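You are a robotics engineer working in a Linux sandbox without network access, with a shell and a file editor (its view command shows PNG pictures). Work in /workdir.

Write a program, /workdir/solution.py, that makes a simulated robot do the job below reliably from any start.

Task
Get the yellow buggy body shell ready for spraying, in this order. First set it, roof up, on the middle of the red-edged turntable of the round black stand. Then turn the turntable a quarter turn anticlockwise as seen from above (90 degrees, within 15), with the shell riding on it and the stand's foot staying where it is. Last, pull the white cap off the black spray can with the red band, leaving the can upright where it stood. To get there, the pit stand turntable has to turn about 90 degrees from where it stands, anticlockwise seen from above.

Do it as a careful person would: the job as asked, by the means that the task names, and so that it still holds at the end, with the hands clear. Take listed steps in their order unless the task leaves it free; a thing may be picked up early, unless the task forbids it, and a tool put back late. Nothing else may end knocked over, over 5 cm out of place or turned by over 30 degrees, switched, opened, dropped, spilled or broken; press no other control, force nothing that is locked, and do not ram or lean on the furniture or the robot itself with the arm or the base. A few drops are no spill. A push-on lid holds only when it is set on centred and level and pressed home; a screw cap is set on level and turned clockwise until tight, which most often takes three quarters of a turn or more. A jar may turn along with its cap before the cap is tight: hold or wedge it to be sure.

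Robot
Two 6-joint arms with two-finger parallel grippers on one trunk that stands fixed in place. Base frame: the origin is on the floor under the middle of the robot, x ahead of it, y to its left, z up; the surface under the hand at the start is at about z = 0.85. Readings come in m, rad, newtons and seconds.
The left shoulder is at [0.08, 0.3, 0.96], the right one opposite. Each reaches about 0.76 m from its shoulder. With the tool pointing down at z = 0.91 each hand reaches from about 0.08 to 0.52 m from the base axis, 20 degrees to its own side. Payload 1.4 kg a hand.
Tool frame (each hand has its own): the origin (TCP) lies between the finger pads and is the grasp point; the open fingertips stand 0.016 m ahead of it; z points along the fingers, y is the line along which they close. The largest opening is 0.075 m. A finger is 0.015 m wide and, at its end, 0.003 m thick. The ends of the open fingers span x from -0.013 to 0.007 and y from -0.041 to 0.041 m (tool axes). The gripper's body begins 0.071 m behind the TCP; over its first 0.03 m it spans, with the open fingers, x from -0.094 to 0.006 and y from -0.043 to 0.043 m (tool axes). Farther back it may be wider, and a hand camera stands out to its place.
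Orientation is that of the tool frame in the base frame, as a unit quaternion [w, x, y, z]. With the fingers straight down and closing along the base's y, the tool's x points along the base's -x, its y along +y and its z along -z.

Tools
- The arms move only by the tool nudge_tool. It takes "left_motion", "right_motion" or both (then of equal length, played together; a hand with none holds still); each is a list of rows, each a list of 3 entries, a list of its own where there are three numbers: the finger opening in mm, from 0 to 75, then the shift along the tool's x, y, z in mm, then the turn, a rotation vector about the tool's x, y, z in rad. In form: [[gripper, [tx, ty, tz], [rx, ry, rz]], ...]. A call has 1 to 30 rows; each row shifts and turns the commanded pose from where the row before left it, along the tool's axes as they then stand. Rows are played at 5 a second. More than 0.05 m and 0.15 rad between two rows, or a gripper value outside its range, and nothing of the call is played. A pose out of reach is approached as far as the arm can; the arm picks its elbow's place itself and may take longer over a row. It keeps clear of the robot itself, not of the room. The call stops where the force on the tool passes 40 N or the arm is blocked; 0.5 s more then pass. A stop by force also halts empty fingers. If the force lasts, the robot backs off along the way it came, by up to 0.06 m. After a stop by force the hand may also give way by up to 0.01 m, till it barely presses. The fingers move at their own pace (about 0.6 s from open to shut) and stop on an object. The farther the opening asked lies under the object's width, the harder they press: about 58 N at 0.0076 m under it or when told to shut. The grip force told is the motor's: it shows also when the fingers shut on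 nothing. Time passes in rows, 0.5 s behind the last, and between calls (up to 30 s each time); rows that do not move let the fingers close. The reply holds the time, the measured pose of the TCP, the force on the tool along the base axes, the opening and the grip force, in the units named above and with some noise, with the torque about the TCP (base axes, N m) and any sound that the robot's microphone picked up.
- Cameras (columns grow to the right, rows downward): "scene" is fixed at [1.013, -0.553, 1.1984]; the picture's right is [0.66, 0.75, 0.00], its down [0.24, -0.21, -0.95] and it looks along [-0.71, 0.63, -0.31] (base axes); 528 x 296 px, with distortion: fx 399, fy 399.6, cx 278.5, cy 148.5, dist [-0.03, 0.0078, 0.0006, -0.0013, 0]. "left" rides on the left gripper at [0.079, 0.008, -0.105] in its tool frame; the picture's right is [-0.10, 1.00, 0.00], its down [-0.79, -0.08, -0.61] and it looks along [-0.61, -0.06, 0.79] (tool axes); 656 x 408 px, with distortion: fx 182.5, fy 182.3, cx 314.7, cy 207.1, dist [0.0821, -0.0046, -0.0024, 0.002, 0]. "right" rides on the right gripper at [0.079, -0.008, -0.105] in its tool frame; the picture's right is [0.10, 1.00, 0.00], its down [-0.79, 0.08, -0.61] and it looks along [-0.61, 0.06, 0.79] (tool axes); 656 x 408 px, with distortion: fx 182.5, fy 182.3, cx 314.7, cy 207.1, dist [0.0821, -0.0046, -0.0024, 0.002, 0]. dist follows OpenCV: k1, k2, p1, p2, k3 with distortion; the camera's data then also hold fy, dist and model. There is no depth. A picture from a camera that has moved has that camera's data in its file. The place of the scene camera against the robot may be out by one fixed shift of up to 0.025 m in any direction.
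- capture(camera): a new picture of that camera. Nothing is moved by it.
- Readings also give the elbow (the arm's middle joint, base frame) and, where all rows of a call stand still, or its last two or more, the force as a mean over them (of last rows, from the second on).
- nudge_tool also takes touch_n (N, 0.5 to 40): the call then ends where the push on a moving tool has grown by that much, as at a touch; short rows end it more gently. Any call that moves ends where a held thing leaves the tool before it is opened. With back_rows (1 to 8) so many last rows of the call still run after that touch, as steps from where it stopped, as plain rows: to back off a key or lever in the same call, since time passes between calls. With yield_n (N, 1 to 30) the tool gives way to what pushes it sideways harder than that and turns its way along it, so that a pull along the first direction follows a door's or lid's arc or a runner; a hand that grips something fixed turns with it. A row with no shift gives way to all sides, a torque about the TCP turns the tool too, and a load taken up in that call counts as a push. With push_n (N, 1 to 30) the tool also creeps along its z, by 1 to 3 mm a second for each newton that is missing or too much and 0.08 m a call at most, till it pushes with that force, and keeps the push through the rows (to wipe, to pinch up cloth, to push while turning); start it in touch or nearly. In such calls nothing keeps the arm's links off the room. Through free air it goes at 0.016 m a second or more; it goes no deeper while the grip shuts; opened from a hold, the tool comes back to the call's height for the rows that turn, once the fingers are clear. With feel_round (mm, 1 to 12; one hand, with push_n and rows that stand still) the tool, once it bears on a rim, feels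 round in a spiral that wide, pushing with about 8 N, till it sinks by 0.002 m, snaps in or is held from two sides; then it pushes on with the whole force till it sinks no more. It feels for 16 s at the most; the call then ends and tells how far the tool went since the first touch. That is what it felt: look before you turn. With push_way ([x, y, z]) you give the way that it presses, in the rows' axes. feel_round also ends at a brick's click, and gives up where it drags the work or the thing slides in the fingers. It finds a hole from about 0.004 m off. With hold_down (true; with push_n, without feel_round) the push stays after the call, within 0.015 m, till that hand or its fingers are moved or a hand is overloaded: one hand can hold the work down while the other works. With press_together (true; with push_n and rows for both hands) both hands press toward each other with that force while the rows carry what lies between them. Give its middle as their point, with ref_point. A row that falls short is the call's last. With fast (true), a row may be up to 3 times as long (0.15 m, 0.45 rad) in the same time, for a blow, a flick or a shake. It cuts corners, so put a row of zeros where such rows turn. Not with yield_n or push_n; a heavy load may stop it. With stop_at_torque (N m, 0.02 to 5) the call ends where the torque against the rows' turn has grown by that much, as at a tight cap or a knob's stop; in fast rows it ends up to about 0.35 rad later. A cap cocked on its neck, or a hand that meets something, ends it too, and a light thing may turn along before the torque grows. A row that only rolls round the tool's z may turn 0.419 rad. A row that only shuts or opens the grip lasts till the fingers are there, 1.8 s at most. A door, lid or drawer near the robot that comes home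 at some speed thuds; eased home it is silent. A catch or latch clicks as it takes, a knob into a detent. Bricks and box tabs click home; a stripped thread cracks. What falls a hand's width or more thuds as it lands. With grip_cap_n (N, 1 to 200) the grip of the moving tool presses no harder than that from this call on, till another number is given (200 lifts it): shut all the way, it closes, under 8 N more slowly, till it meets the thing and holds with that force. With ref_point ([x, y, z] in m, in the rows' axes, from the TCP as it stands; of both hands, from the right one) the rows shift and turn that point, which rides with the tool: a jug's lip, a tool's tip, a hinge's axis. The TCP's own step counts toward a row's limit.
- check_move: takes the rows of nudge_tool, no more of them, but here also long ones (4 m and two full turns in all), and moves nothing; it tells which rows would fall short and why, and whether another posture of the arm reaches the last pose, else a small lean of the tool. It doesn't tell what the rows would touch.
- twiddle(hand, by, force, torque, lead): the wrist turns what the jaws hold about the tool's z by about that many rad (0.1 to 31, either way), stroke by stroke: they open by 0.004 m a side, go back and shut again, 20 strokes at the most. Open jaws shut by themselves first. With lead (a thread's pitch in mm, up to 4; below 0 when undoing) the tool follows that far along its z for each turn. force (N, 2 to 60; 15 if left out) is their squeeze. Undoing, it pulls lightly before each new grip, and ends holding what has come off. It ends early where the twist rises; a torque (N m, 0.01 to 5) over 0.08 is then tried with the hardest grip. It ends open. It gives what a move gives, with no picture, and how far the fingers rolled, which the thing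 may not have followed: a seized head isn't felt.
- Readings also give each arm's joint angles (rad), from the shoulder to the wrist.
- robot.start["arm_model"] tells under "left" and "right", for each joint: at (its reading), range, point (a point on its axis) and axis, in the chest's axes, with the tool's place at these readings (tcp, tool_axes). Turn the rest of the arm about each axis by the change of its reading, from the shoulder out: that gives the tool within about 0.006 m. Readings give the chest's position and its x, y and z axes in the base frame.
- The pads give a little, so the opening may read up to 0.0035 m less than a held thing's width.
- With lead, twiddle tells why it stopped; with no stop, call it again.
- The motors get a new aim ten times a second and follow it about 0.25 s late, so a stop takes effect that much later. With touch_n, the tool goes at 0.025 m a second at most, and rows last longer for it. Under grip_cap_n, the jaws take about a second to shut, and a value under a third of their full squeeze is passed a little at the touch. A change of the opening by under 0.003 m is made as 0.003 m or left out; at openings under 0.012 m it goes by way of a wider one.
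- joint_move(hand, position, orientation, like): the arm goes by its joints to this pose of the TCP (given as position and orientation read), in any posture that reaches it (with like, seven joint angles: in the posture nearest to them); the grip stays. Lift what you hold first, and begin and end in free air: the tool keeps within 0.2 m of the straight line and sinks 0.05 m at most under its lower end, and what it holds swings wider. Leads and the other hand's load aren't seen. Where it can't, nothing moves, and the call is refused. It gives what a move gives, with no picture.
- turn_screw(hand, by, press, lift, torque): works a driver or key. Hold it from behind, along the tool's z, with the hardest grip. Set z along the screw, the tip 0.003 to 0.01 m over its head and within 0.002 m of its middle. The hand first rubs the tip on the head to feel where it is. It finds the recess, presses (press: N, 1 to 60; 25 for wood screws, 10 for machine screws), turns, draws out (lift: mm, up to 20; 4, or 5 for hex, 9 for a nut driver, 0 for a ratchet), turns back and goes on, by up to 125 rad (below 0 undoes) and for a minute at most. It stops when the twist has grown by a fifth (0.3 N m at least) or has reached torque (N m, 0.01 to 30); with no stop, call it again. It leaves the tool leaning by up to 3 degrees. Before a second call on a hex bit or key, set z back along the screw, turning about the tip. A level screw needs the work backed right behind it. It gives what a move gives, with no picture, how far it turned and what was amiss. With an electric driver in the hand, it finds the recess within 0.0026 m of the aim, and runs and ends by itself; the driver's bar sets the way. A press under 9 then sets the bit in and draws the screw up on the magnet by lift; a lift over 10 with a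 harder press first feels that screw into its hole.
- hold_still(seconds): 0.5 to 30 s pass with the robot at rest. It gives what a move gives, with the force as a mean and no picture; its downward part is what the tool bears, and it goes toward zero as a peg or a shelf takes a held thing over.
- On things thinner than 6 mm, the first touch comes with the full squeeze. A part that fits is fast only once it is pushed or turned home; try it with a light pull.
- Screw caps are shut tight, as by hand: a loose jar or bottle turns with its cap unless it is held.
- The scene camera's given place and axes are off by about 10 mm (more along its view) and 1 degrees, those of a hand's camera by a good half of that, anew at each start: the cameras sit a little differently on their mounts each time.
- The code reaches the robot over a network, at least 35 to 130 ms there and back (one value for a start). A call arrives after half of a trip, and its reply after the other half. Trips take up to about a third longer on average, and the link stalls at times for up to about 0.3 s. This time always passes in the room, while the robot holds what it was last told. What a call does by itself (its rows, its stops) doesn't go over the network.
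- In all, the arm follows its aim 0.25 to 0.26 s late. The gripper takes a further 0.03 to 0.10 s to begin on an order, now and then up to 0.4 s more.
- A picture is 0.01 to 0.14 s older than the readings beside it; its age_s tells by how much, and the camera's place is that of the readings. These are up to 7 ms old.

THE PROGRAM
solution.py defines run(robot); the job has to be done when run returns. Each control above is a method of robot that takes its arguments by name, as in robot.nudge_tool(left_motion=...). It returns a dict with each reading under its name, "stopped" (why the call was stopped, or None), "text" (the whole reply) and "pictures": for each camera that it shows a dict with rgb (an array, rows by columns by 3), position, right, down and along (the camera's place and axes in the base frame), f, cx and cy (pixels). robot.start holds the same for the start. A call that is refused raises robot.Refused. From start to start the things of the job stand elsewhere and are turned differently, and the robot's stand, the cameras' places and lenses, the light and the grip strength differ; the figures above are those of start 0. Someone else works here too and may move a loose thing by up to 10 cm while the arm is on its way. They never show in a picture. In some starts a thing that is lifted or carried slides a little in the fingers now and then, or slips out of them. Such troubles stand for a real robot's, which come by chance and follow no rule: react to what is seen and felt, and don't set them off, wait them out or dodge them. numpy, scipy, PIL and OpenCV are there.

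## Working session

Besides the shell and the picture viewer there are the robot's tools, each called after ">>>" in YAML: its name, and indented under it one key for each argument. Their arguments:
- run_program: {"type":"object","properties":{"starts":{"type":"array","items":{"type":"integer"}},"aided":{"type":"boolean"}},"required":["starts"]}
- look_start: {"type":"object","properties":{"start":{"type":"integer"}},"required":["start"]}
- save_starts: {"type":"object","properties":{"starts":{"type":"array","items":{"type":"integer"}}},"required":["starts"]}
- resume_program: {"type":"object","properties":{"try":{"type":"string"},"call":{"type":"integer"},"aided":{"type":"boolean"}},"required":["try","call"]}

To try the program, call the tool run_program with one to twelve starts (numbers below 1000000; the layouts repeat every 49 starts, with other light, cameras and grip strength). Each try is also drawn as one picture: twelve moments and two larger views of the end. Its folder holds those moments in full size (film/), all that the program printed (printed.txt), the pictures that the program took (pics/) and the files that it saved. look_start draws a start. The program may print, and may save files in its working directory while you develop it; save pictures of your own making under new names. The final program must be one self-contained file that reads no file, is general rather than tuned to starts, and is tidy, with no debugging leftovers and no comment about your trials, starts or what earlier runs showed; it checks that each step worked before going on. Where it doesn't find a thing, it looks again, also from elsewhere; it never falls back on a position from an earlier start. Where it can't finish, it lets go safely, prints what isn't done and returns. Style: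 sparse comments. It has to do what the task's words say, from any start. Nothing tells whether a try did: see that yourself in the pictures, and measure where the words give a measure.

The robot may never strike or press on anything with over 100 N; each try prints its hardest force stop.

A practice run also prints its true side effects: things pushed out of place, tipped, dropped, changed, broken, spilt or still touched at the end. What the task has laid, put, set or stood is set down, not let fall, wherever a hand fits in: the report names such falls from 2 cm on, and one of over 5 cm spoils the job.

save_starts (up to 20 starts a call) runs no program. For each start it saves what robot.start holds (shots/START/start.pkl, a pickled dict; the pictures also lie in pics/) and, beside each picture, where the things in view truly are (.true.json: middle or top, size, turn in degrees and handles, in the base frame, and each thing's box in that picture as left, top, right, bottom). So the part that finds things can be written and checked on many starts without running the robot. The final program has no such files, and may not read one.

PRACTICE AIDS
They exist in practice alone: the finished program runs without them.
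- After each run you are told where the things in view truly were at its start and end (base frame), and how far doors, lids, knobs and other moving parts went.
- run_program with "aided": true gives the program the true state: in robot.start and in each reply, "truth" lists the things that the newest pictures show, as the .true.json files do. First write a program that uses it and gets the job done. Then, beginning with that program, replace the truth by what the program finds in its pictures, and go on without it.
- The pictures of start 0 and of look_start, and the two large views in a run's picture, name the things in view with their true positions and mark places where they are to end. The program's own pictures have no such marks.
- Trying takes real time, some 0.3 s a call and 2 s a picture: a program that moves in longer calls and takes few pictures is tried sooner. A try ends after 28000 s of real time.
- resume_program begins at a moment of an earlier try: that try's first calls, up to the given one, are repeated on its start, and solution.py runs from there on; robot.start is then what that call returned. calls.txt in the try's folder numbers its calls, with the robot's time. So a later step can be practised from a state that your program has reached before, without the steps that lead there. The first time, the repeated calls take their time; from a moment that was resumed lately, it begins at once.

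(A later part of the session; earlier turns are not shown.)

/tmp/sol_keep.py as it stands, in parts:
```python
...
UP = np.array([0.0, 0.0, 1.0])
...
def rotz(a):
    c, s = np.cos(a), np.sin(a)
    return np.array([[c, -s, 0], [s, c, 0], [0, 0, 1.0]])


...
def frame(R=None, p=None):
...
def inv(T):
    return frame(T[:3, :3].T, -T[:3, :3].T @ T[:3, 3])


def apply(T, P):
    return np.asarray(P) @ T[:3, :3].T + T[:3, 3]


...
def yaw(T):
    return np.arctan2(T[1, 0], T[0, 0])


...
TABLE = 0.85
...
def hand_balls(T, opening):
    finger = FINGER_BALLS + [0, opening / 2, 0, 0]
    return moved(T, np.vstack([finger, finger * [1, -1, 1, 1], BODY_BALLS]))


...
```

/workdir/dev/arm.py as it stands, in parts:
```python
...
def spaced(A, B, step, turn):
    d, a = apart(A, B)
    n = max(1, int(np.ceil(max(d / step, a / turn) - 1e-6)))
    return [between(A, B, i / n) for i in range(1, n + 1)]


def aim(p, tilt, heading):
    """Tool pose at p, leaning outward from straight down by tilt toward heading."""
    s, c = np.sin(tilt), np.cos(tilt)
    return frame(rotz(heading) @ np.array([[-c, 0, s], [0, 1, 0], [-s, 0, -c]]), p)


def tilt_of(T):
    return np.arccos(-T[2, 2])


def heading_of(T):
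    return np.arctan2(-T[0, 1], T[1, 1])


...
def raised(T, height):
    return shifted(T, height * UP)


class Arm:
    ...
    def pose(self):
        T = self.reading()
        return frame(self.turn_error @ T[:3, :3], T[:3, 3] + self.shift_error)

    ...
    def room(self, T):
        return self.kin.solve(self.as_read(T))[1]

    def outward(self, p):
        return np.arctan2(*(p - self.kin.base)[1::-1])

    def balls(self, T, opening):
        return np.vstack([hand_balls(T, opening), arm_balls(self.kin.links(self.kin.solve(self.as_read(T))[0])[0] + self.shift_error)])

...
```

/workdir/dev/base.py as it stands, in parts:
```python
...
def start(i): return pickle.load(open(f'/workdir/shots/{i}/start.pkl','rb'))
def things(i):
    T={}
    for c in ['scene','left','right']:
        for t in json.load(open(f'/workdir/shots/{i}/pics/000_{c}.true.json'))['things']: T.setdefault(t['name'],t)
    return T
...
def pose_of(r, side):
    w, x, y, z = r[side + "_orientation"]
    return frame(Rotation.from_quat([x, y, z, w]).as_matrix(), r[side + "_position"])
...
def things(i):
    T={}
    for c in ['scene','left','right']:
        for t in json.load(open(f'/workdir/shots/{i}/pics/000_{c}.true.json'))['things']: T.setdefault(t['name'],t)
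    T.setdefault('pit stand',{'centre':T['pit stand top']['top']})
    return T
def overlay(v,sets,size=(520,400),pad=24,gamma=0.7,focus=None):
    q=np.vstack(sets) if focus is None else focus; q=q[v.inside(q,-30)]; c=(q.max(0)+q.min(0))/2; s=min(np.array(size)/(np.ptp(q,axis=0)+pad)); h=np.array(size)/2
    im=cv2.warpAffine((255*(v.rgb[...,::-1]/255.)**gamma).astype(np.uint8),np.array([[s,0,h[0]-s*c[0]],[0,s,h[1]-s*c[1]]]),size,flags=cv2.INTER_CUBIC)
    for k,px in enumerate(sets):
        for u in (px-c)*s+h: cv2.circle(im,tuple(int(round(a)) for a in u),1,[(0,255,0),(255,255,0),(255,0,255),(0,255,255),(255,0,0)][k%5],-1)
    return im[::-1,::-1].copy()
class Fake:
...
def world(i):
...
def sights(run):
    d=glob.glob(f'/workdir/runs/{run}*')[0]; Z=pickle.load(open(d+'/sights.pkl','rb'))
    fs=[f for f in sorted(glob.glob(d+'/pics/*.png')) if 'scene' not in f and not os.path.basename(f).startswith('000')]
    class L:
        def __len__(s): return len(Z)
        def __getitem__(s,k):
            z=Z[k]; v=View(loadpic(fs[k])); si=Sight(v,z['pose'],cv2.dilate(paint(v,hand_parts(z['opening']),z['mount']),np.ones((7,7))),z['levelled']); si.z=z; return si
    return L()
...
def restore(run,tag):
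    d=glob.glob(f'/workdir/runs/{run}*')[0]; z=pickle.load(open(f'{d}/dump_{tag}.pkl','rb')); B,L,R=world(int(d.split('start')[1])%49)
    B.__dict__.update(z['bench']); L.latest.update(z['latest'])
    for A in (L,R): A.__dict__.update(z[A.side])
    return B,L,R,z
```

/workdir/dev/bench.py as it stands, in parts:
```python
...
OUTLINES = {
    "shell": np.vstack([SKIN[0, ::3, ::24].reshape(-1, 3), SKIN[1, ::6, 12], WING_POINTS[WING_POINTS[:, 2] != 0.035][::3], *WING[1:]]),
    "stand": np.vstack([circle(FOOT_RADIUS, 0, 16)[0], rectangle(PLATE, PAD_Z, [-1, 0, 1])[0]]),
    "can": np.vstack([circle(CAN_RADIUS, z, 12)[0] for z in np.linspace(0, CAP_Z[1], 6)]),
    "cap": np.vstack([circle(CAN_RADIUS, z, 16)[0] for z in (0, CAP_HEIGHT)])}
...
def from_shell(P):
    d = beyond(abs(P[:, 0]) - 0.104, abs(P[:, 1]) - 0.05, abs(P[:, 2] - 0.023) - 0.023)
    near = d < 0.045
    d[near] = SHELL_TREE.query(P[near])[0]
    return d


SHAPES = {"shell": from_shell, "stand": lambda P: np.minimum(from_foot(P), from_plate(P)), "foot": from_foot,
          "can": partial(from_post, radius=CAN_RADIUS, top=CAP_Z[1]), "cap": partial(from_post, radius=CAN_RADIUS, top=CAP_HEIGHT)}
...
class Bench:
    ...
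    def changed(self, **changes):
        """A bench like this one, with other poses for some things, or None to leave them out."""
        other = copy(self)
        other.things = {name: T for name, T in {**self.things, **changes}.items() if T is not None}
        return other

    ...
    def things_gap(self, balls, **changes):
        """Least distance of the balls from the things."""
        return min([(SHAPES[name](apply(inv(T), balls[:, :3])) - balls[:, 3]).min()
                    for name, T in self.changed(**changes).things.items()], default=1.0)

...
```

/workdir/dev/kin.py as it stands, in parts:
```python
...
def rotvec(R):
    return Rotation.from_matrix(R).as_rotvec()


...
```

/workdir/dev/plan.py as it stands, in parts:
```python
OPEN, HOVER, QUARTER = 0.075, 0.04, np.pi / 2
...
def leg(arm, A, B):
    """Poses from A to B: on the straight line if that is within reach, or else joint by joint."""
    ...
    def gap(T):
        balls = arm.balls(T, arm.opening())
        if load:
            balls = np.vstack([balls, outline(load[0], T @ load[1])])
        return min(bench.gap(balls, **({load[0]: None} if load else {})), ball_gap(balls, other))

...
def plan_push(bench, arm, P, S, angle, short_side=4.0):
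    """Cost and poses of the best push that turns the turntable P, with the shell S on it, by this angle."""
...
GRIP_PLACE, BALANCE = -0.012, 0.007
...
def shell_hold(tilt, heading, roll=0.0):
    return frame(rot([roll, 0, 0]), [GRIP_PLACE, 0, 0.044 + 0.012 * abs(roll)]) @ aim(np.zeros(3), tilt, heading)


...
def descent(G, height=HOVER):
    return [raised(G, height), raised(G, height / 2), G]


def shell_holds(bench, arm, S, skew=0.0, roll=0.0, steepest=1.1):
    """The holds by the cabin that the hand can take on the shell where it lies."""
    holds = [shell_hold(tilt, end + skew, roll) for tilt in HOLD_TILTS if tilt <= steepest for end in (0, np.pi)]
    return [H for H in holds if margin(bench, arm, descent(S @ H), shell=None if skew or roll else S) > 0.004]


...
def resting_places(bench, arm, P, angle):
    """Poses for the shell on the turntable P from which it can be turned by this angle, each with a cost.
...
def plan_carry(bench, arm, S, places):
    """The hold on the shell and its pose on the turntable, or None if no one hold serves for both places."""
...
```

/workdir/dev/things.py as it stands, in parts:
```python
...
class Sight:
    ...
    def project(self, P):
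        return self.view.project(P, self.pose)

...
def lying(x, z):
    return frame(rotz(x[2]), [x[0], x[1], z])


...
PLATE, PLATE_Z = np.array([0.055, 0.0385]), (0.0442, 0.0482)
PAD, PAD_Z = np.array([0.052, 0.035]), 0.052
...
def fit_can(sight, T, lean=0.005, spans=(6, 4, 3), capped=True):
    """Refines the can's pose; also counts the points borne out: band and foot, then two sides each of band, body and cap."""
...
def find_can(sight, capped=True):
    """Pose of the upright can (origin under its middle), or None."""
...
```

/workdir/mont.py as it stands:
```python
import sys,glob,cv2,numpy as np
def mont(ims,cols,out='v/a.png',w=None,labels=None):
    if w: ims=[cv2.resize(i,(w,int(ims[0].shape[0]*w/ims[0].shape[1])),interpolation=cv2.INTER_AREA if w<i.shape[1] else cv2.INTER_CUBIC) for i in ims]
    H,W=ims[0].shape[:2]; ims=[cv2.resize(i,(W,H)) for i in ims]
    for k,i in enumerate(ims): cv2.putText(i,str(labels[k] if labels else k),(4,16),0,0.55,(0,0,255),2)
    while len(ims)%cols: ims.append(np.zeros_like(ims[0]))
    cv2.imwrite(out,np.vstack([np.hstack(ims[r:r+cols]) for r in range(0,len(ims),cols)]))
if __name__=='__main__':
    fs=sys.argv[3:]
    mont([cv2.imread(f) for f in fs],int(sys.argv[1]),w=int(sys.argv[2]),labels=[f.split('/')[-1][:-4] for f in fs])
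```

View /workdir/runs/023_start9/film.png

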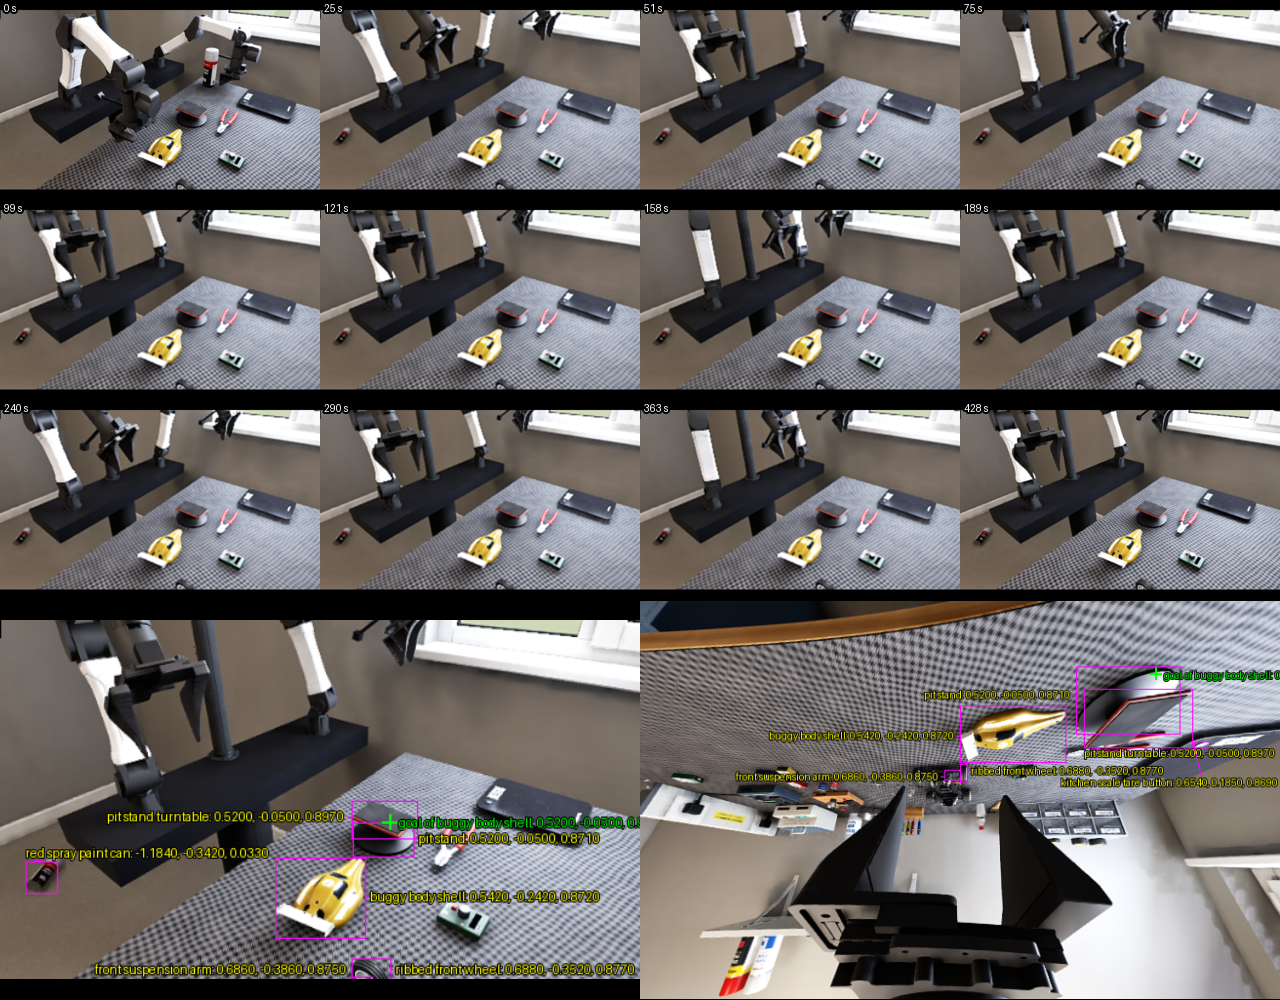

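```bash
cd /workdir && ls shots | tr '\n' ' ' && cat > dev/t65.py <<'EOF'
exec(open('dev/base.py').read())
for i in sorted(map(int,os.listdir('shots'))):
    s=start(i); t=things(i); c=t['red spray paint can']['centre']; L=pose_of(s,'left'); R=pose_of(s,'right')
    odd=[n for n,T,y in (('L',L,.3),('R',R,-.3)) if np.linalg.norm(T[:3,3]-[.398,y,.885])>.02 or tilt_of(T)>.1]
    C=lying([*c[:2],0],TABLE); g=(SHAPES['can'](apply(inv(C),(b:=hand_balls(L,OPEN))[:,:3]))-b[:,3]).min()
    if odd or g<.06: print(i,odd,'L',L[:3,3].round(3),np.degrees([tilt_of(L),heading_of(L)]).round(),'R',R[:3,3].round(3),np.degrees([tilt_of(R),heading_of(R)]).round(),'can',c[:2],'gap %.3f'%g, 'stand',t['pit stand']['centre'][:2])
EOF
python3 dev/t65.py
```

```text
0 1 10 11 12 13 14 15 16 17 18 19 2 20 21 22 23 24 25 26 27 28 29 3 30 31 32 33 34 35 36 37 38 39 4 40 41 42 43 44 45 46 47 48 49 5 50 51 52 53 54 55 56 57 58 59 6 7 8 9 2 ['L'] L [0.306 0.301 0.885] [0. 0.] R [ 0.398 -0.299  0.884] [0. 0.] can [0.468, 0.209] gap 0.051 stand [0.52, 0.0]
3 [] L [0.398 0.297 0.886] [ 0. -0.] R [ 0.398 -0.3    0.885] [0. 0.] can [0.554, 0.221] gap 0.038 stand [0.62, 0.0]
4 [] L [0.396 0.299 0.885] [ 0. -0.] R [ 0.398 -0.298  0.884] [0. 0.] can [0.511, 0.163] gap 0.059 stand [0.57, -0.05]
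6 ['R'] L [0.397 0.302 0.886] [ 0. -0.] R [ 0.284 -0.578  0.886] [ 1. -0.] can [0.426, 0.104] gap 0.106 stand [0.57, -0.1]
7 ['R'] L [0.399 0.303 0.886] [1. 0.] R [ 0.336 -0.527  0.887] [ 1. -0.] can [0.605, 0.251] gap 0.080 stand [0.57, -0.05]
9 ['L'] L [0.497 0.3   0.883] [0. 1.] R [ 0.399 -0.298  0.885] [1. 0.] can [0.437, 0.255] gap -0.004 stand [0.52, -0.05]
13 ['L', 'R'] L [0.308 0.297 0.889] [ 1. -1.] R [ 0.307 -0.3    0.885] [1. 0.] can [0.545, 0.263] gap 0.110 stand [0.52, -0.05]
15 ['L'] L [0.499 0.298 0.89 ] [1. 0.] R [ 0.398 -0.3    0.884] [1. 0.] can [0.439, 0.251] gap -0.000 stand [0.52, 0.0]
16 ['L', 'R'] L [0.498 0.302 0.888] [1. 1.] R [ 0.346 -0.514  0.886] [ 1. -0.] can [0.437, 0.255] gap -0.003 stand [0.57, 0.0]
18 ['L'] L [0.307 0.3   0.885] [ 0. -0.] R [ 0.397 -0.301  0.884] [0. 0.] can [0.501, 0.294] gap 0.066 stand [0.62, 0.1]
20 ['L', 'R'] L [0.307 0.3   0.885] [1. 0.] R [ 0.325 -0.538  0.886] [ 1. -0.] can [0.501, 0.246] gap 0.069 stand [0.57, -0.05]
22 ['R'] L [0.397 0.3   0.885] [ 0. -0.] R [ 0.327 -0.537  0.887] [ 1. -0.] can [0.522, 0.157] gap 0.069 stand [0.62, 0.0]
24 ['R'] L [0.398 0.301 0.885] [ 1. -0.] R [ 0.321 -0.541  0.886] [ 1. -0.] can [0.562, 0.207] gap 0.054 stand [0.62, -0.05]
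27 ['L', 'R'] L [0.499 0.3   0.894] [ 1. -0.] R [ 0.332 -0.534  0.886] [ 1. -0.] can [0.416, 0.213] gap 0.032 stand [0.52, -0.05]
29 ['R'] L [0.396 0.3   0.886] [ 0. -1.] R [ 0.305 -0.558  0.887] [ 1. -0.] can [0.599, 0.102] gap 0.154 stand [0.57, -0.05]
30 ['R'] L [0.399 0.3   0.886] [ 1. -0.] R [ 0.336 -0.527  0.887] [ 1. -0.] can [0.457, 0.181] gap 0.034 stand [0.57, 0.0]
31 ['L', 'R'] L [0.376 0.408 0.888] [ 1. -1.] R [ 0.34  -0.522  0.887] [ 1. -0.] can [0.476, 0.252] gap 0.075 stand [0.57, 0.0]
32 ['R'] L [0.397 0.298 0.885] [ 0. -0.] R [ 0.302 -0.565  0.887] [ 1. -0.] can [0.564, 0.172] gap 0.077 stand [0.52, -0.1]
33 ['R'] L [0.397 0.303 0.885] [ 0. -0.] R [ 0.338 -0.525  0.886] [ 1. -0.] can [0.602, 0.267] gap 0.078 stand [0.62, -0.05]
34 ['R'] L [0.398 0.3   0.885] [ 1. -1.] R [ 0.307 -0.555  0.886] [ 1. -0.] can [0.535, 0.159] gap 0.071 stand [0.62, -0.1]
36 ['R'] L [0.398 0.3   0.885] [ 0. -0.] R [ 0.335 -0.527  0.887] [ 1. -0.] can [0.574, 0.246] gap 0.051 stand [0.57, -0.05]
37 ['L'] L [0.307 0.298 0.885] [ 1. -1.] R [ 0.397 -0.301  0.884] [ 0. -0.] can [0.481, 0.243] gap 0.050 stand [0.57, -0.05]
38 ['L'] L [0.307 0.301 0.885] [ 0. -0.] R [ 0.398 -0.298  0.884] [0. 0.] can [0.446, 0.222] gap 0.025 stand [0.57, -0.05]
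39 ['R'] L [0.398 0.298 0.885] [ 0. -0.] R [ 0.311 -0.552  0.886] [ 1. -0.] can [0.379, 0.168] gap 0.039 stand [0.52, -0.05]
40 ['R'] L [0.4   0.302 0.887] [1. 0.] R [ 0.291 -0.572  0.888] [ 1. -0.] can [0.629, 0.095] gap 0.179 stand [0.62, -0.1]
42 ['R'] L [0.397 0.301 0.886] [ 0. -0.] R [ 0.308 -0.556  0.887] [ 1. -0.] can [0.605, 0.153] gap 0.122 stand [0.57, -0.1]
43 ['R'] L [0.398 0.301 0.885] [ 1. -0.] R [ 0.3   -0.562  0.886] [ 1. -0.] can [0.539, 0.11] gap 0.120 stand [0.62, -0.1]
44 ['R'] L [0.394 0.299 0.892] [ 1. -0.] R [ 0.297 -0.564  0.89 ] [ 1. -0.] can [0.551, 0.097] gap 0.135 stand [0.57, -0.1]
45 ['L', 'R'] L [0.306 0.3   0.884] [ 0. -1.] R [ 0.336 -0.53   0.887] [ 1. -0.] can [0.568, 0.268] gap 0.134 stand [0.62, -0.05]
46 ['R'] L [0.396 0.302 0.885] [ 0. -0.] R [ 0.312 -0.552  0.886] [ 1. -0.] can [0.495, 0.119] gap 0.102 stand [0.62, -0.05]
47 ['R'] L [0.395 0.3   0.887] [ 1. -0.] R [ 0.297 -0.571  0.888] [ 1. -0.] can [0.516, 0.113] gap 0.109 stand [0.57, -0.1]
48 [] L [0.393 0.297 0.892] [ 1. -1.] R [ 0.399 -0.301  0.884] [1. 0.] can [0.502, 0.197] gap 0.023 stand [0.57, -0.05]
51 ['L'] L [0.307 0.298 0.886] [ 1. -1.] R [ 0.398 -0.3    0.886] [0. 0.] can [0.468, 0.209] gap 0.049 stand [0.52, 0.0]
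52 [] L [0.398 0.297 0.887] [ 1. -0.] R [ 0.398 -0.3    0.886] [1. 0.] can [0.554, 0.221] gap 0.038 stand [0.62, 0.0]
53 [] L [0.396 0.301 0.885] [ 1. -0.] R [ 0.398 -0.3    0.884] [0. 0.] can [0.511, 0.163] gap 0.060 stand [0.57, -0.05]
55 ['R'] L [0.398 0.298 0.887] [ 0. -0.] R [ 0.284 -0.577  0.89 ] [ 1. -0.] can [0.426, 0.104] gap 0.103 stand [0.57, -0.1]
56 ['R'] L [0.4   0.3   0.887] [ 1. -0.] R [ 0.335 -0.527  0.888] [ 1. -0.] can [0.605, 0.251] gap 0.080 stand [0.57, -0.05]
58 ['L'] L [0.498 0.302 0.886] [1. 1.] R [ 0.399 -0.296  0.885] [ 0. -0.] can [0.437, 0.255] gap -0.004 stand [0.52, -0.05]
```

```bash
cd /workdir && cat > dev/t66.py <<'EOF'
exec(open('dev/base.py').read())
def lookout(arm, reach, inward):
    heading = inward * -np.sign(arm.kin.base[1])
    return aim(arm.kin.base * [1, 1, 0] + reach * rotz(heading)[:, 0] + UP * (TABLE + 0.26), 0.65, heading)
def swung(arm,T,a):
    Z=frame(p=arm.kin.base); return Z@frame(rotz(a))@inv(Z)@T
rows=[]
for i in range(49):
    B,L,R=world(i); s=start(i); out=[]
    for arm in (L,R):
        arm.latest[arm.side+'_position']=s[arm.side+'_position']; T=arm.pose(); side=np.sign(arm.kin.base[1])
        a=side*max(0.3-side*arm.outward(T[:3,3]),0)
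        A=raised(swung(arm,T,a/6),0.035); C=raised(swung(arm,T,a),0.035); H=lookout(arm,0.25,-side*arm.outward(C[:3,3]))
        path=spaced(T,A,.01,.1)+spaced(A,C,.02,.1)+leg(arm,C,H)+leg(arm,H,lookout(arm,.3,.25))
        g0=B.things_gap(arm.balls(T,OPEN)); g=[B.things_gap(arm.balls(U,OPEN)) for U in path]
        wall=B.things['stand'][1,3]+.63-max((arm.balls(U,OPEN)[:,1]+arm.balls(U,OPEN)[:,3]).max() for U in path)
        if min(g)<.04 or wall<.05: print(i,arm.side,'start %.3f'%g0,'min %.3f'%min(g),np.argmin(g),'late %.3f'%min(g[8:]),'room %.3f'%min(map(arm.room,path)),'room0 %.3f'%arm.room(T),'wall %.3f'%wall)
EOF
python3 dev/t66.py; grep -A12 "^plan" runs/023_start12/log.txt | head -24 | cut -c1-170; grep -B1 -A3 "^dragged\|^plan None" runs/023_start8/log.txt | grep -v spot | head -16 | cut -c1-150
```

```text
3 left start 0.038 min 0.040 0 late 0.142 room 0.122 room0 0.490 wall 0.158
9 left start -0.004 min -0.001 0 late 0.059 room 0.037 room0 0.196 wall 0.078
11 right start 0.041 min 0.039 0 late 0.130 room 0.122 room0 0.491 wall 0.800
13 right start -0.001 min 0.005 0 late 0.054 room 0.122 room0 0.603 wall 0.750
15 left start -0.000 min 0.003 0 late 0.060 room 0.031 room0 0.194 wall 0.128
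15 right start 0.037 min 0.035 0 late 0.090 room 0.122 room0 0.494 wall 0.800
16 left start -0.003 min -0.000 0 late 0.058 room 0.034 room0 0.195 wall 0.129
17 right start 0.032 min 0.040 0 late 0.067 room 0.122 room0 0.495 wall 0.750
19 right start 0.040 min 0.036 0 late 0.080 room 0.122 room0 0.491 wall 0.750
25 right start 0.029 min 0.036 0 late 0.100 room 0.122 room0 0.492 wall 0.750
27 left start 0.032 min 0.036 0 late 0.058 room -0.004 room0 0.168 wall 0.079
30 left start 0.034 min 0.038 0 late 0.087 room 0.122 room0 0.493 wall 0.159
37 right start 0.026 min 0.032 0 late 0.043 room 0.122 room0 0.489 wall 0.750
38 left start 0.025 min 0.027 0 late 0.070 room 0.122 room0 0.603 wall 0.136
48 left start 0.023 min 0.028 0 late 0.123 room 0.122 room0 0.450 wall 0.110
plan [  53. -129.] None
#6 look left lev True err [-1.8 -1.5  3.3] [0.  0.  0.3]
  spot stand [0.5732 0.0043 0.85  ] -2.0 | err [3.2 4.3] -2.0 tilt 0
#7 look right lev True err [ 0.7 -0.3 -2. ] [ 0.   0.  -5.1]
  spot shell [ 0.496  -0.1695  0.8504] 170.1 | err [ 1.  -0.5] 0.1 tilt 0
pregrasp share 0.74 shift [-1.1  1.1  0.4] -0.3
pinched right t 55.8 p [ 0.5105 -0.1715  0.896 ] lead [-0.6 -0.7 -2. ] F [-5.6 -3.3 -1.1] op 0.0372 
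TROUBLE a move was stopped: stopped in row 4 (right hand): the held thing left the tool; the commanded pose is now the measured one
DUMP 1
#8 look right lev True err [ 0.   2.  -2.5] [ 0.   0.  -5.8]
  spot stand [0.5708 0.0027 0.8491] 1.5 | err [0.8 2.7] 1.5 tilt 0
  spot can MISS
#9 look right lev True err [-0.2 -0.1 -2.2] [ 0.   0.  -2.3]
--
plan [  53. -129.] None
#10 look left lev True err [-1.9 -1.4  2.7] [-3.4 -1.6  1. ]
  spot stand [0.5711 0.0033 0.8499] 177.9 | err [1.1 3.3] 177.9 tilt 0
#11 look right lev True err [ 0.7 -0.2 -1.9] [ 0.  0. -5.]
  spot shell [ 0.4946 -0.1713  0.8506] 170.2 | err [ 0.6 -0.3] 0.2 tilt 0
pregrasp share 0.78 shift [-2.3  3.1  0.6] -0.1
pinched right t 88.3 p [ 0.508  -0.1724  0.8942] lead [ 0.2 -0.6 -0.7] F [-0.3  0.1 -0.5] op 0.0392 
#12 look right lev True err [-0.   2.1 -2.2] [ 0.   0.  -6.3]
#13 look left lev True err [-1.5 -1.   2.6] [-3.7 -2.3  4. ]
  watch op 0.0392 share 0.83 [[13, 25], [15, 18]] stand [-0.3 -0.2] miss [-3.2  3.2 -2.3] [ 0.2  0.8 -1. ] | true [-2.2 -1.2 -1.9] tilt 0 yaw -0.5
plan None drag
#4 look right lev True err [ 5.   1.4 -2.2] [0. 0. 4.]
pregrasp share 0.83 shift [-4.3  2.6  0.6] 0.1
pinched right t 40.4 p [ 0.6416 -0.3086  0.8977] lead [-2.4 -2.7 -7.5] F [-0.2  0.2  1.6] op 0.0422 
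dragged right t 44.4 p [ 0.6359 -0.3122  0.9085] lead [0. 0. 0.] F [ 5.9 -1.3  0.9] op 0.0075 stopped in row 12 (right hand): the held thing left the 
#5 look right lev True err [ 4.5  1.5 -2.5] [ 0.   0.  -2.3]
--
plan None drag
#7 look right lev True err [ 5.2  1.3 -1.9] [0.  0.  4.2]
pregrasp share 0.8 shift [-5.6  3.   0.8] 0.4
pinched right t 71.6 p [ 0.6344 -0.3179  0.8962] lead [2.1 5.4 5.6] F [ 0.2 -0.6  0.6] op 0.0422 
dragged right t 75.7 p [ 0.6232 -0.3281  0.9081] lead [0. 0. 0.] F [ 1.6 -0.3  1.6] op 0.0109 stopped in row 15 (right hand): the held thing left the 
#8 look right lev True err [ 4.6  1.4 -2.5] [ 0.   0.  -2.1]
```

```bash
cd /workdir && cat > dev/t67.py <<'EOF'
exec(open('dev/base.py').read())
B,L,R,z=restore('023_start18',1)
for name,b in (('with can',B),('no can',B.changed(can=None))):
    t=time.time()
    for arm in (R,L):
        pl=resting_places(b,arm,B.things['stand'],QUARTER); c=plan_carry(b,R,B.things['shell'],pl)
        print(name,arm.side,[(round(c_,1),round(np.degrees(yaw(S)))) for c_,S in pl], c and np.degrees([tilt_of(c[0]),yaw(c[1])]).round())
    print(time.time()-t)
for run in ('023_start11','023_start7'):
    B,L,R,z=restore(run,1); P,S=B.things['stand'],B.things['shell']; rid=inv(P)@S
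    print(run,rid[:2,3].round(4),np.degrees(yaw(rid)),[(c,round(from_shell(apply(inv(rid),[[*c,PAD_Z]]))[0],4)) for c in product([-PLATE[0],PLATE[0]],[-PLATE[1],PLATE[1]])])
    for dx,dy in [(0,0),(0,.002),(0,.004),(0,.006),(0,.008)]:
        print(dx,dy,[round(plan_push(B,a,P,S@frame(p=[dx,dy,0]),QUARTER-.07)[0],1) for a in (R,L)])
EOF
python3 dev/t67.py
```

```text
with can right [(np.float64(11.1), 53), (np.float64(12.4), 63), (np.float64(16.7), 73), (np.float64(12.3), -137), (np.float64(11.7), -127)] None
with can left [(np.float64(10.2), 43), (np.float64(8.6), 53), (np.float64(9.5), 63), (np.float64(14.5), 73), (np.float64(16.8), 83), (np.float64(27.1), 93), (np.float64(10.2), -137), (np.float64(8.6), -127), (np.float64(10.9), -117), (np.float64(19.5), -107)] None
2.129230260848999
no can right [(np.float64(11.1), 53), (np.float64(12.4), 63), (np.float64(16.7), 73), (np.float64(12.3), -137), (np.float64(11.7), -127)] None
no can left [(np.float64(10.1), 43), (np.float64(8.5), 53), (np.float64(9.4), 63), (np.float64(14.5), 73), (np.float64(16.8), 83), (np.float64(27.1), 93), (np.float64(10.1), -137), (np.float64(8.6), -127), (np.float64(10.9), -117), (np.float64(19.5), -107)] None
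2.171724796295166
023_start11 [-0.0085  0.001 ] -130.03853161100622 [((np.float64(-0.055), np.float64(-0.0385)), np.float64(0.0036)), ((np.float64(-0.055), np.float64(0.0385)), np.float64(0.0106)), ((np.float64(0.055), np.float64(-0.0385)), np.float64(0.025)), ((np.float64(0.055), np.float64(0.0385)), np.float64(0.0063))]
0 0 [inf, inf]
0 0.002 [np.float64(22.8), np.float64(23.3)]
0 0.004 [np.float64(15.6), np.float64(15.9)]
0 0.006 [np.float64(9.9), np.float64(10.1)]
0 0.008 [np.float64(6.3), np.float64(6.3)]
023_start7 [-0.009   0.0007] -130.02602302372375 [((np.float64(-0.055), np.float64(-0.0385)), np.float64(0.0037)), ((np.float64(-0.055), np.float64(0.0385)), np.float64(0.0104)), ((np.float64(0.055), np.float64(-0.0385)), np.float64(0.0252)), ((np.float64(0.055), np.float64(0.0385)), np.float64(0.0067))]
0 0 [inf, inf]
0 0.002 [np.float64(22.7), np.float64(24.4)]
0 0.004 [np.float64(15.7), np.float64(16.4)]
0 0.006 [np.float64(9.9), np.float64(10.7)]
0 0.008 [np.float64(6.3), np.float64(6.7)]
```

```bash
cd /workdir && sed -n 25,124p dev/kin.py && cat > dev/t68.py <<'EOF'
exec(open('dev/base.py').read())
B,L,R,z=restore('023_start18',1); S,P=B.things['shell'],B.things['stand']
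print(np.degrees(rotvec(R.turn_error)),[(round(np.degrees(tilt_of(H))),round(np.degrees(heading_of(H)))) for H in shell_holds(B,R,S)], np.degrees(yaw(S)))
for a in (43,53,63):
    D=P@lying([0,0,np.radians(a)-yaw(P)],PAD_Z)@frame(p=[BALANCE,0,0])
    for t in (.92,.98,1.04,1.09,1.15,1.2):
        H=shell_hold(t,0); print(a,t,[round(R.room(T),3) for T in descent(D@H)],round(B.gap(R.balls(D@H,OPEN),shell=D),4),'| pick',round(R.room(S@H),2),round(B.gap(R.balls(S@H,OPEN)),4))
EOF
python3 dev/t68.py
```

```text
def wrap(a):
    return (a + np.pi) % (2 * np.pi) - np.pi


def frame(R=None, p=None):
    T = np.eye(4)
    if R is not None:
        T[:3, :3] = R
    if p is not None:
        T[:3, 3] = p
    return T


def inv(T):
    return frame(T[:3, :3].T, -T[:3, :3].T @ T[:3, 3])


def apply(T, P):
    return np.asarray(P) @ T[:3, :3].T + T[:3, 3]


def shifted(T, v):
    return frame(T[:3, :3], T[:3, 3] + np.asarray(v))


def yaw(T):
    return np.arctan2(T[1, 0], T[0, 0])


def across(A, B):
    return np.hypot(*(A[:2, 3] - B[:2, 3]))


class Kinematics:
    """Closed-form model of one arm, taken from the robot's own description of it."""

    def __init__(self, model, chest):
        self.at = np.array(model["at"])
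        self.range = np.array(model["range"])
        P = apply(chest, model["point"])
        A = np.array(model["axis"]) @ chest[:3, :3].T
        tcp = apply(chest, model["tcp"])
        axes = chest[:3, :3] @ np.array(model["tool_axes"]).T
        self.base = np.array([P[0, 0], P[0, 1], P[1, 2]])
        side = unit(A[1])
        ahead = np.cross(side, UP)
        self.azimuth = np.arctan2(ahead[1], ahead[0])
        wrist = P[6] + A[6] * np.dot(P[5] - P[6], A[6])
        self.lead = np.dot(P[1] - self.base, ahead)
        links = [P[3] - P[1], P[4] - P[3], wrist - P[4]]
        self.length = np.array([np.hypot(v @ ahead, v[2]) for v in links])
        self.offset = (tcp - wrist) @ axes
        self.sign = np.array([np.sign(A[0, 2]), 1, 0, 1, 1, np.sign(A[5] @ ahead), np.sign(A[6] @ axes[:, 2])])
        pitch = [np.arctan2(v @ ahead, v[2]) for v in links]
        self.bend = wrap(self._split(axes, self.azimuth)[0] - pitch[2])
        _, swing, roll = self._split(axes, self.azimuth)
        self.zero = np.array([self.azimuth, pitch[0], 0, pitch[1] - pitch[0], wrap(pitch[2] - pitch[1]), swing, roll])

    @staticmethod
    def _split(R, azimuth):
        M = rotz(-azimuth) @ R
        pitch = np.arctan2(M[0, 2], M[2, 2]) % (2 * np.pi)
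        swing = np.arcsin(np.clip(M[1, 2], -1, 1))
        return pitch, swing, np.arctan2(M[1, 0], M[1, 1])

    def solve(self, T):
        """Joint angles for a tool pose and their least distance (rad) from a limit; below 0 if out of reach."""
        w = T[:3, 3] - T[:3, :3] @ self.offset - self.base
        azimuth = np.arctan2(w[1], w[0])
        pitch, swing, roll = self._split(T[:3, :3], azimuth)
        pitch -= self.bend
        a, b, c = self.length
        r = np.hypot(w[0], w[1]) - self.lead - c * np.sin(pitch)
        h = w[2] - c * np.cos(pitch)
        cos_elbow = (r * r + h * h - a * a - b * b) / (2 * a * b)
        elbow = np.arccos(np.clip(cos_elbow, -1, 1))
        upper = np.arctan2(r, h) - np.arctan2(b * np.sin(elbow), a + b * np.cos(elbow))
        angles = np.array([azimuth, upper, 0, elbow, pitch - upper - elbow, swing, roll])
        q = self.at + self.sign * wrap(angles - self.zero)
        room = np.delete(np.minimum(q - self.range[:, 0], self.range[:, 1] - q), 2).min()
        return q, min(room, 5 * (np.hypot(w[0], w[1]) - 0.16), elbow - 0.25 if cos_elbow < 1 else 0.75 - cos_elbow)

    def links(self, q):
        """Places of shoulder, elbow, wrist pitch joint and wrist centre, and the joints' plain angles."""
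        g = self.zero + self.sign * (np.asarray(q) - self.at)
        ahead, pitch = rotz(g[0])[:, 0], np.cumsum(g[[1, 3, 4]])[:, None]
        steps = self.length[:, None] * (ahead * np.sin(pitch) + UP * np.cos(pitch))
        return np.cumsum([self.base + ahead * self.lead, *steps], axis=0), g

    def tool(self, q):
        places, g = self.links(q)
        R = rotz(g[0]) @ rot([0, g[[1, 3, 4]].sum() + self.bend, 0]) @ rot([-g[5], 0, 0]) @ rotz(g[6])
        return frame(R, places[-1] + R @ self.offset)

    def bearing(self, T, force):
        """The pose to command so that the soft joints rest at T and exert this force there."""
        q = self.solve(T)[0]
        lever = np.array([self.tool(q + e * 1e-5)[:3, 3] - self.tool(q)[:3, 3] for e in np.eye(7)]) / 1e-5
        return self.tool(q + lever @ force / STIFFNESS) @ inv(self.tool(q)) @ T
[ 3.5501  1.4155 -4.3801] [(49, 0), (53, 0), (56, 0), (60, 0), (62, 0)] -39.80186193229968
43 0.92 [np.float64(-0.542), np.float64(-0.481), np.float64(-0.425)] 0.0108 | pick 0.6 0.0108
43 0.98 [np.float64(-0.432), np.float64(-0.373), np.float64(-0.321)] 0.0111 | pick 0.69 0.0111
43 1.04 [np.float64(-0.327), np.float64(-0.272), np.float64(-0.013)] 0.0116 | pick 0.64 0.0116
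43 1.09 [np.float64(-0.145), np.float64(0.093), np.float64(0.212)] 0.0121 | pick 0.61 0.0063
43 1.15 [np.float64(0.198), np.float64(0.301), np.float64(0.379)] 0.0127 | pick 0.57 -0.0019
43 1.2 [np.float64(0.345), np.float64(0.423), np.float64(0.485)] 0.0133 | pick 0.53 -0.0087
53 0.92 [np.float64(-0.615), np.float64(-0.552), np.float64(-0.496)] 0.0108 | pick 0.6 0.0108
53 0.98 [np.float64(-0.507), np.float64(-0.447), np.float64(-0.393)] 0.0111 | pick 0.69 0.0111
53 1.04 [np.float64(-0.404), np.float64(-0.347), np.float64(-0.296)] 0.0116 | pick 0.64 0.0116
53 1.09 [np.float64(-0.322), np.float64(-0.268), np.float64(-0.005)] 0.0121 | pick 0.61 0.0063
53 1.15 [np.float64(-0.046), np.float64(0.13), np.float64(0.236)] 0.0127 | pick 0.57 -0.0019
53 1.2 [np.float64(0.186), np.float64(0.287), np.float64(0.364)] 0.0133 | pick 0.53 -0.0087
63 0.92 [np.float64(-0.731), np.float64(-0.667), np.float64(-0.609)] 0.0108 | pick 0.6 0.0108
63 0.98 [np.float64(-0.627), np.float64(-0.566), np.float64(-0.511)] 0.0111 | pick 0.69 0.0111
63 1.04 [np.float64(-0.527), np.float64(-0.469), np.float64(-0.417)] 0.0116 | pick 0.64 0.0116
63 1.09 [np.float64(-0.447), np.float64(-0.391), np.float64(-0.342)] 0.0121 | pick 0.61 0.0063
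63 1.15 [np.float64(-0.355), np.float64(-0.303), np.float64(-0.257)] 0.0127 | pick 0.57 -0.0019
63 1.2 [np.float64(-0.282), np.float64(-0.067), np.float64(0.098)] 0.0133 | pick 0.53 -0.0087
```

```bash
cd /workdir && cat > dev/t69.py <<'EOF'
exec(open('dev/base.py').read())
Z=sights('023_start9'); ims=[]
for k in range(len(Z)):
    si=Z[k]; T=find_can(si)
    if T is not None:
        F,c=fit_can(si,T); print(k,T[:3,3],c.tolist())
        if len(ims)<3: ims.append(overlay(si.view,[si.project(apply(T,OUTLINES['can']))],size=(500,420),pad=60))
mont(ims,3,w=500)
EOF
python3 dev/t69.py
```

```text
10 [ 0.4335 -0.0274  0.8501] [8, 0, 4, 8, 0, 3, 8, 0, 8, 0, 0, 0]
65 [ 0.4318 -0.0277  0.8505] [8, 0, 3, 8, 0, 3, 8, 0, 8, 0, 0, 0]
```

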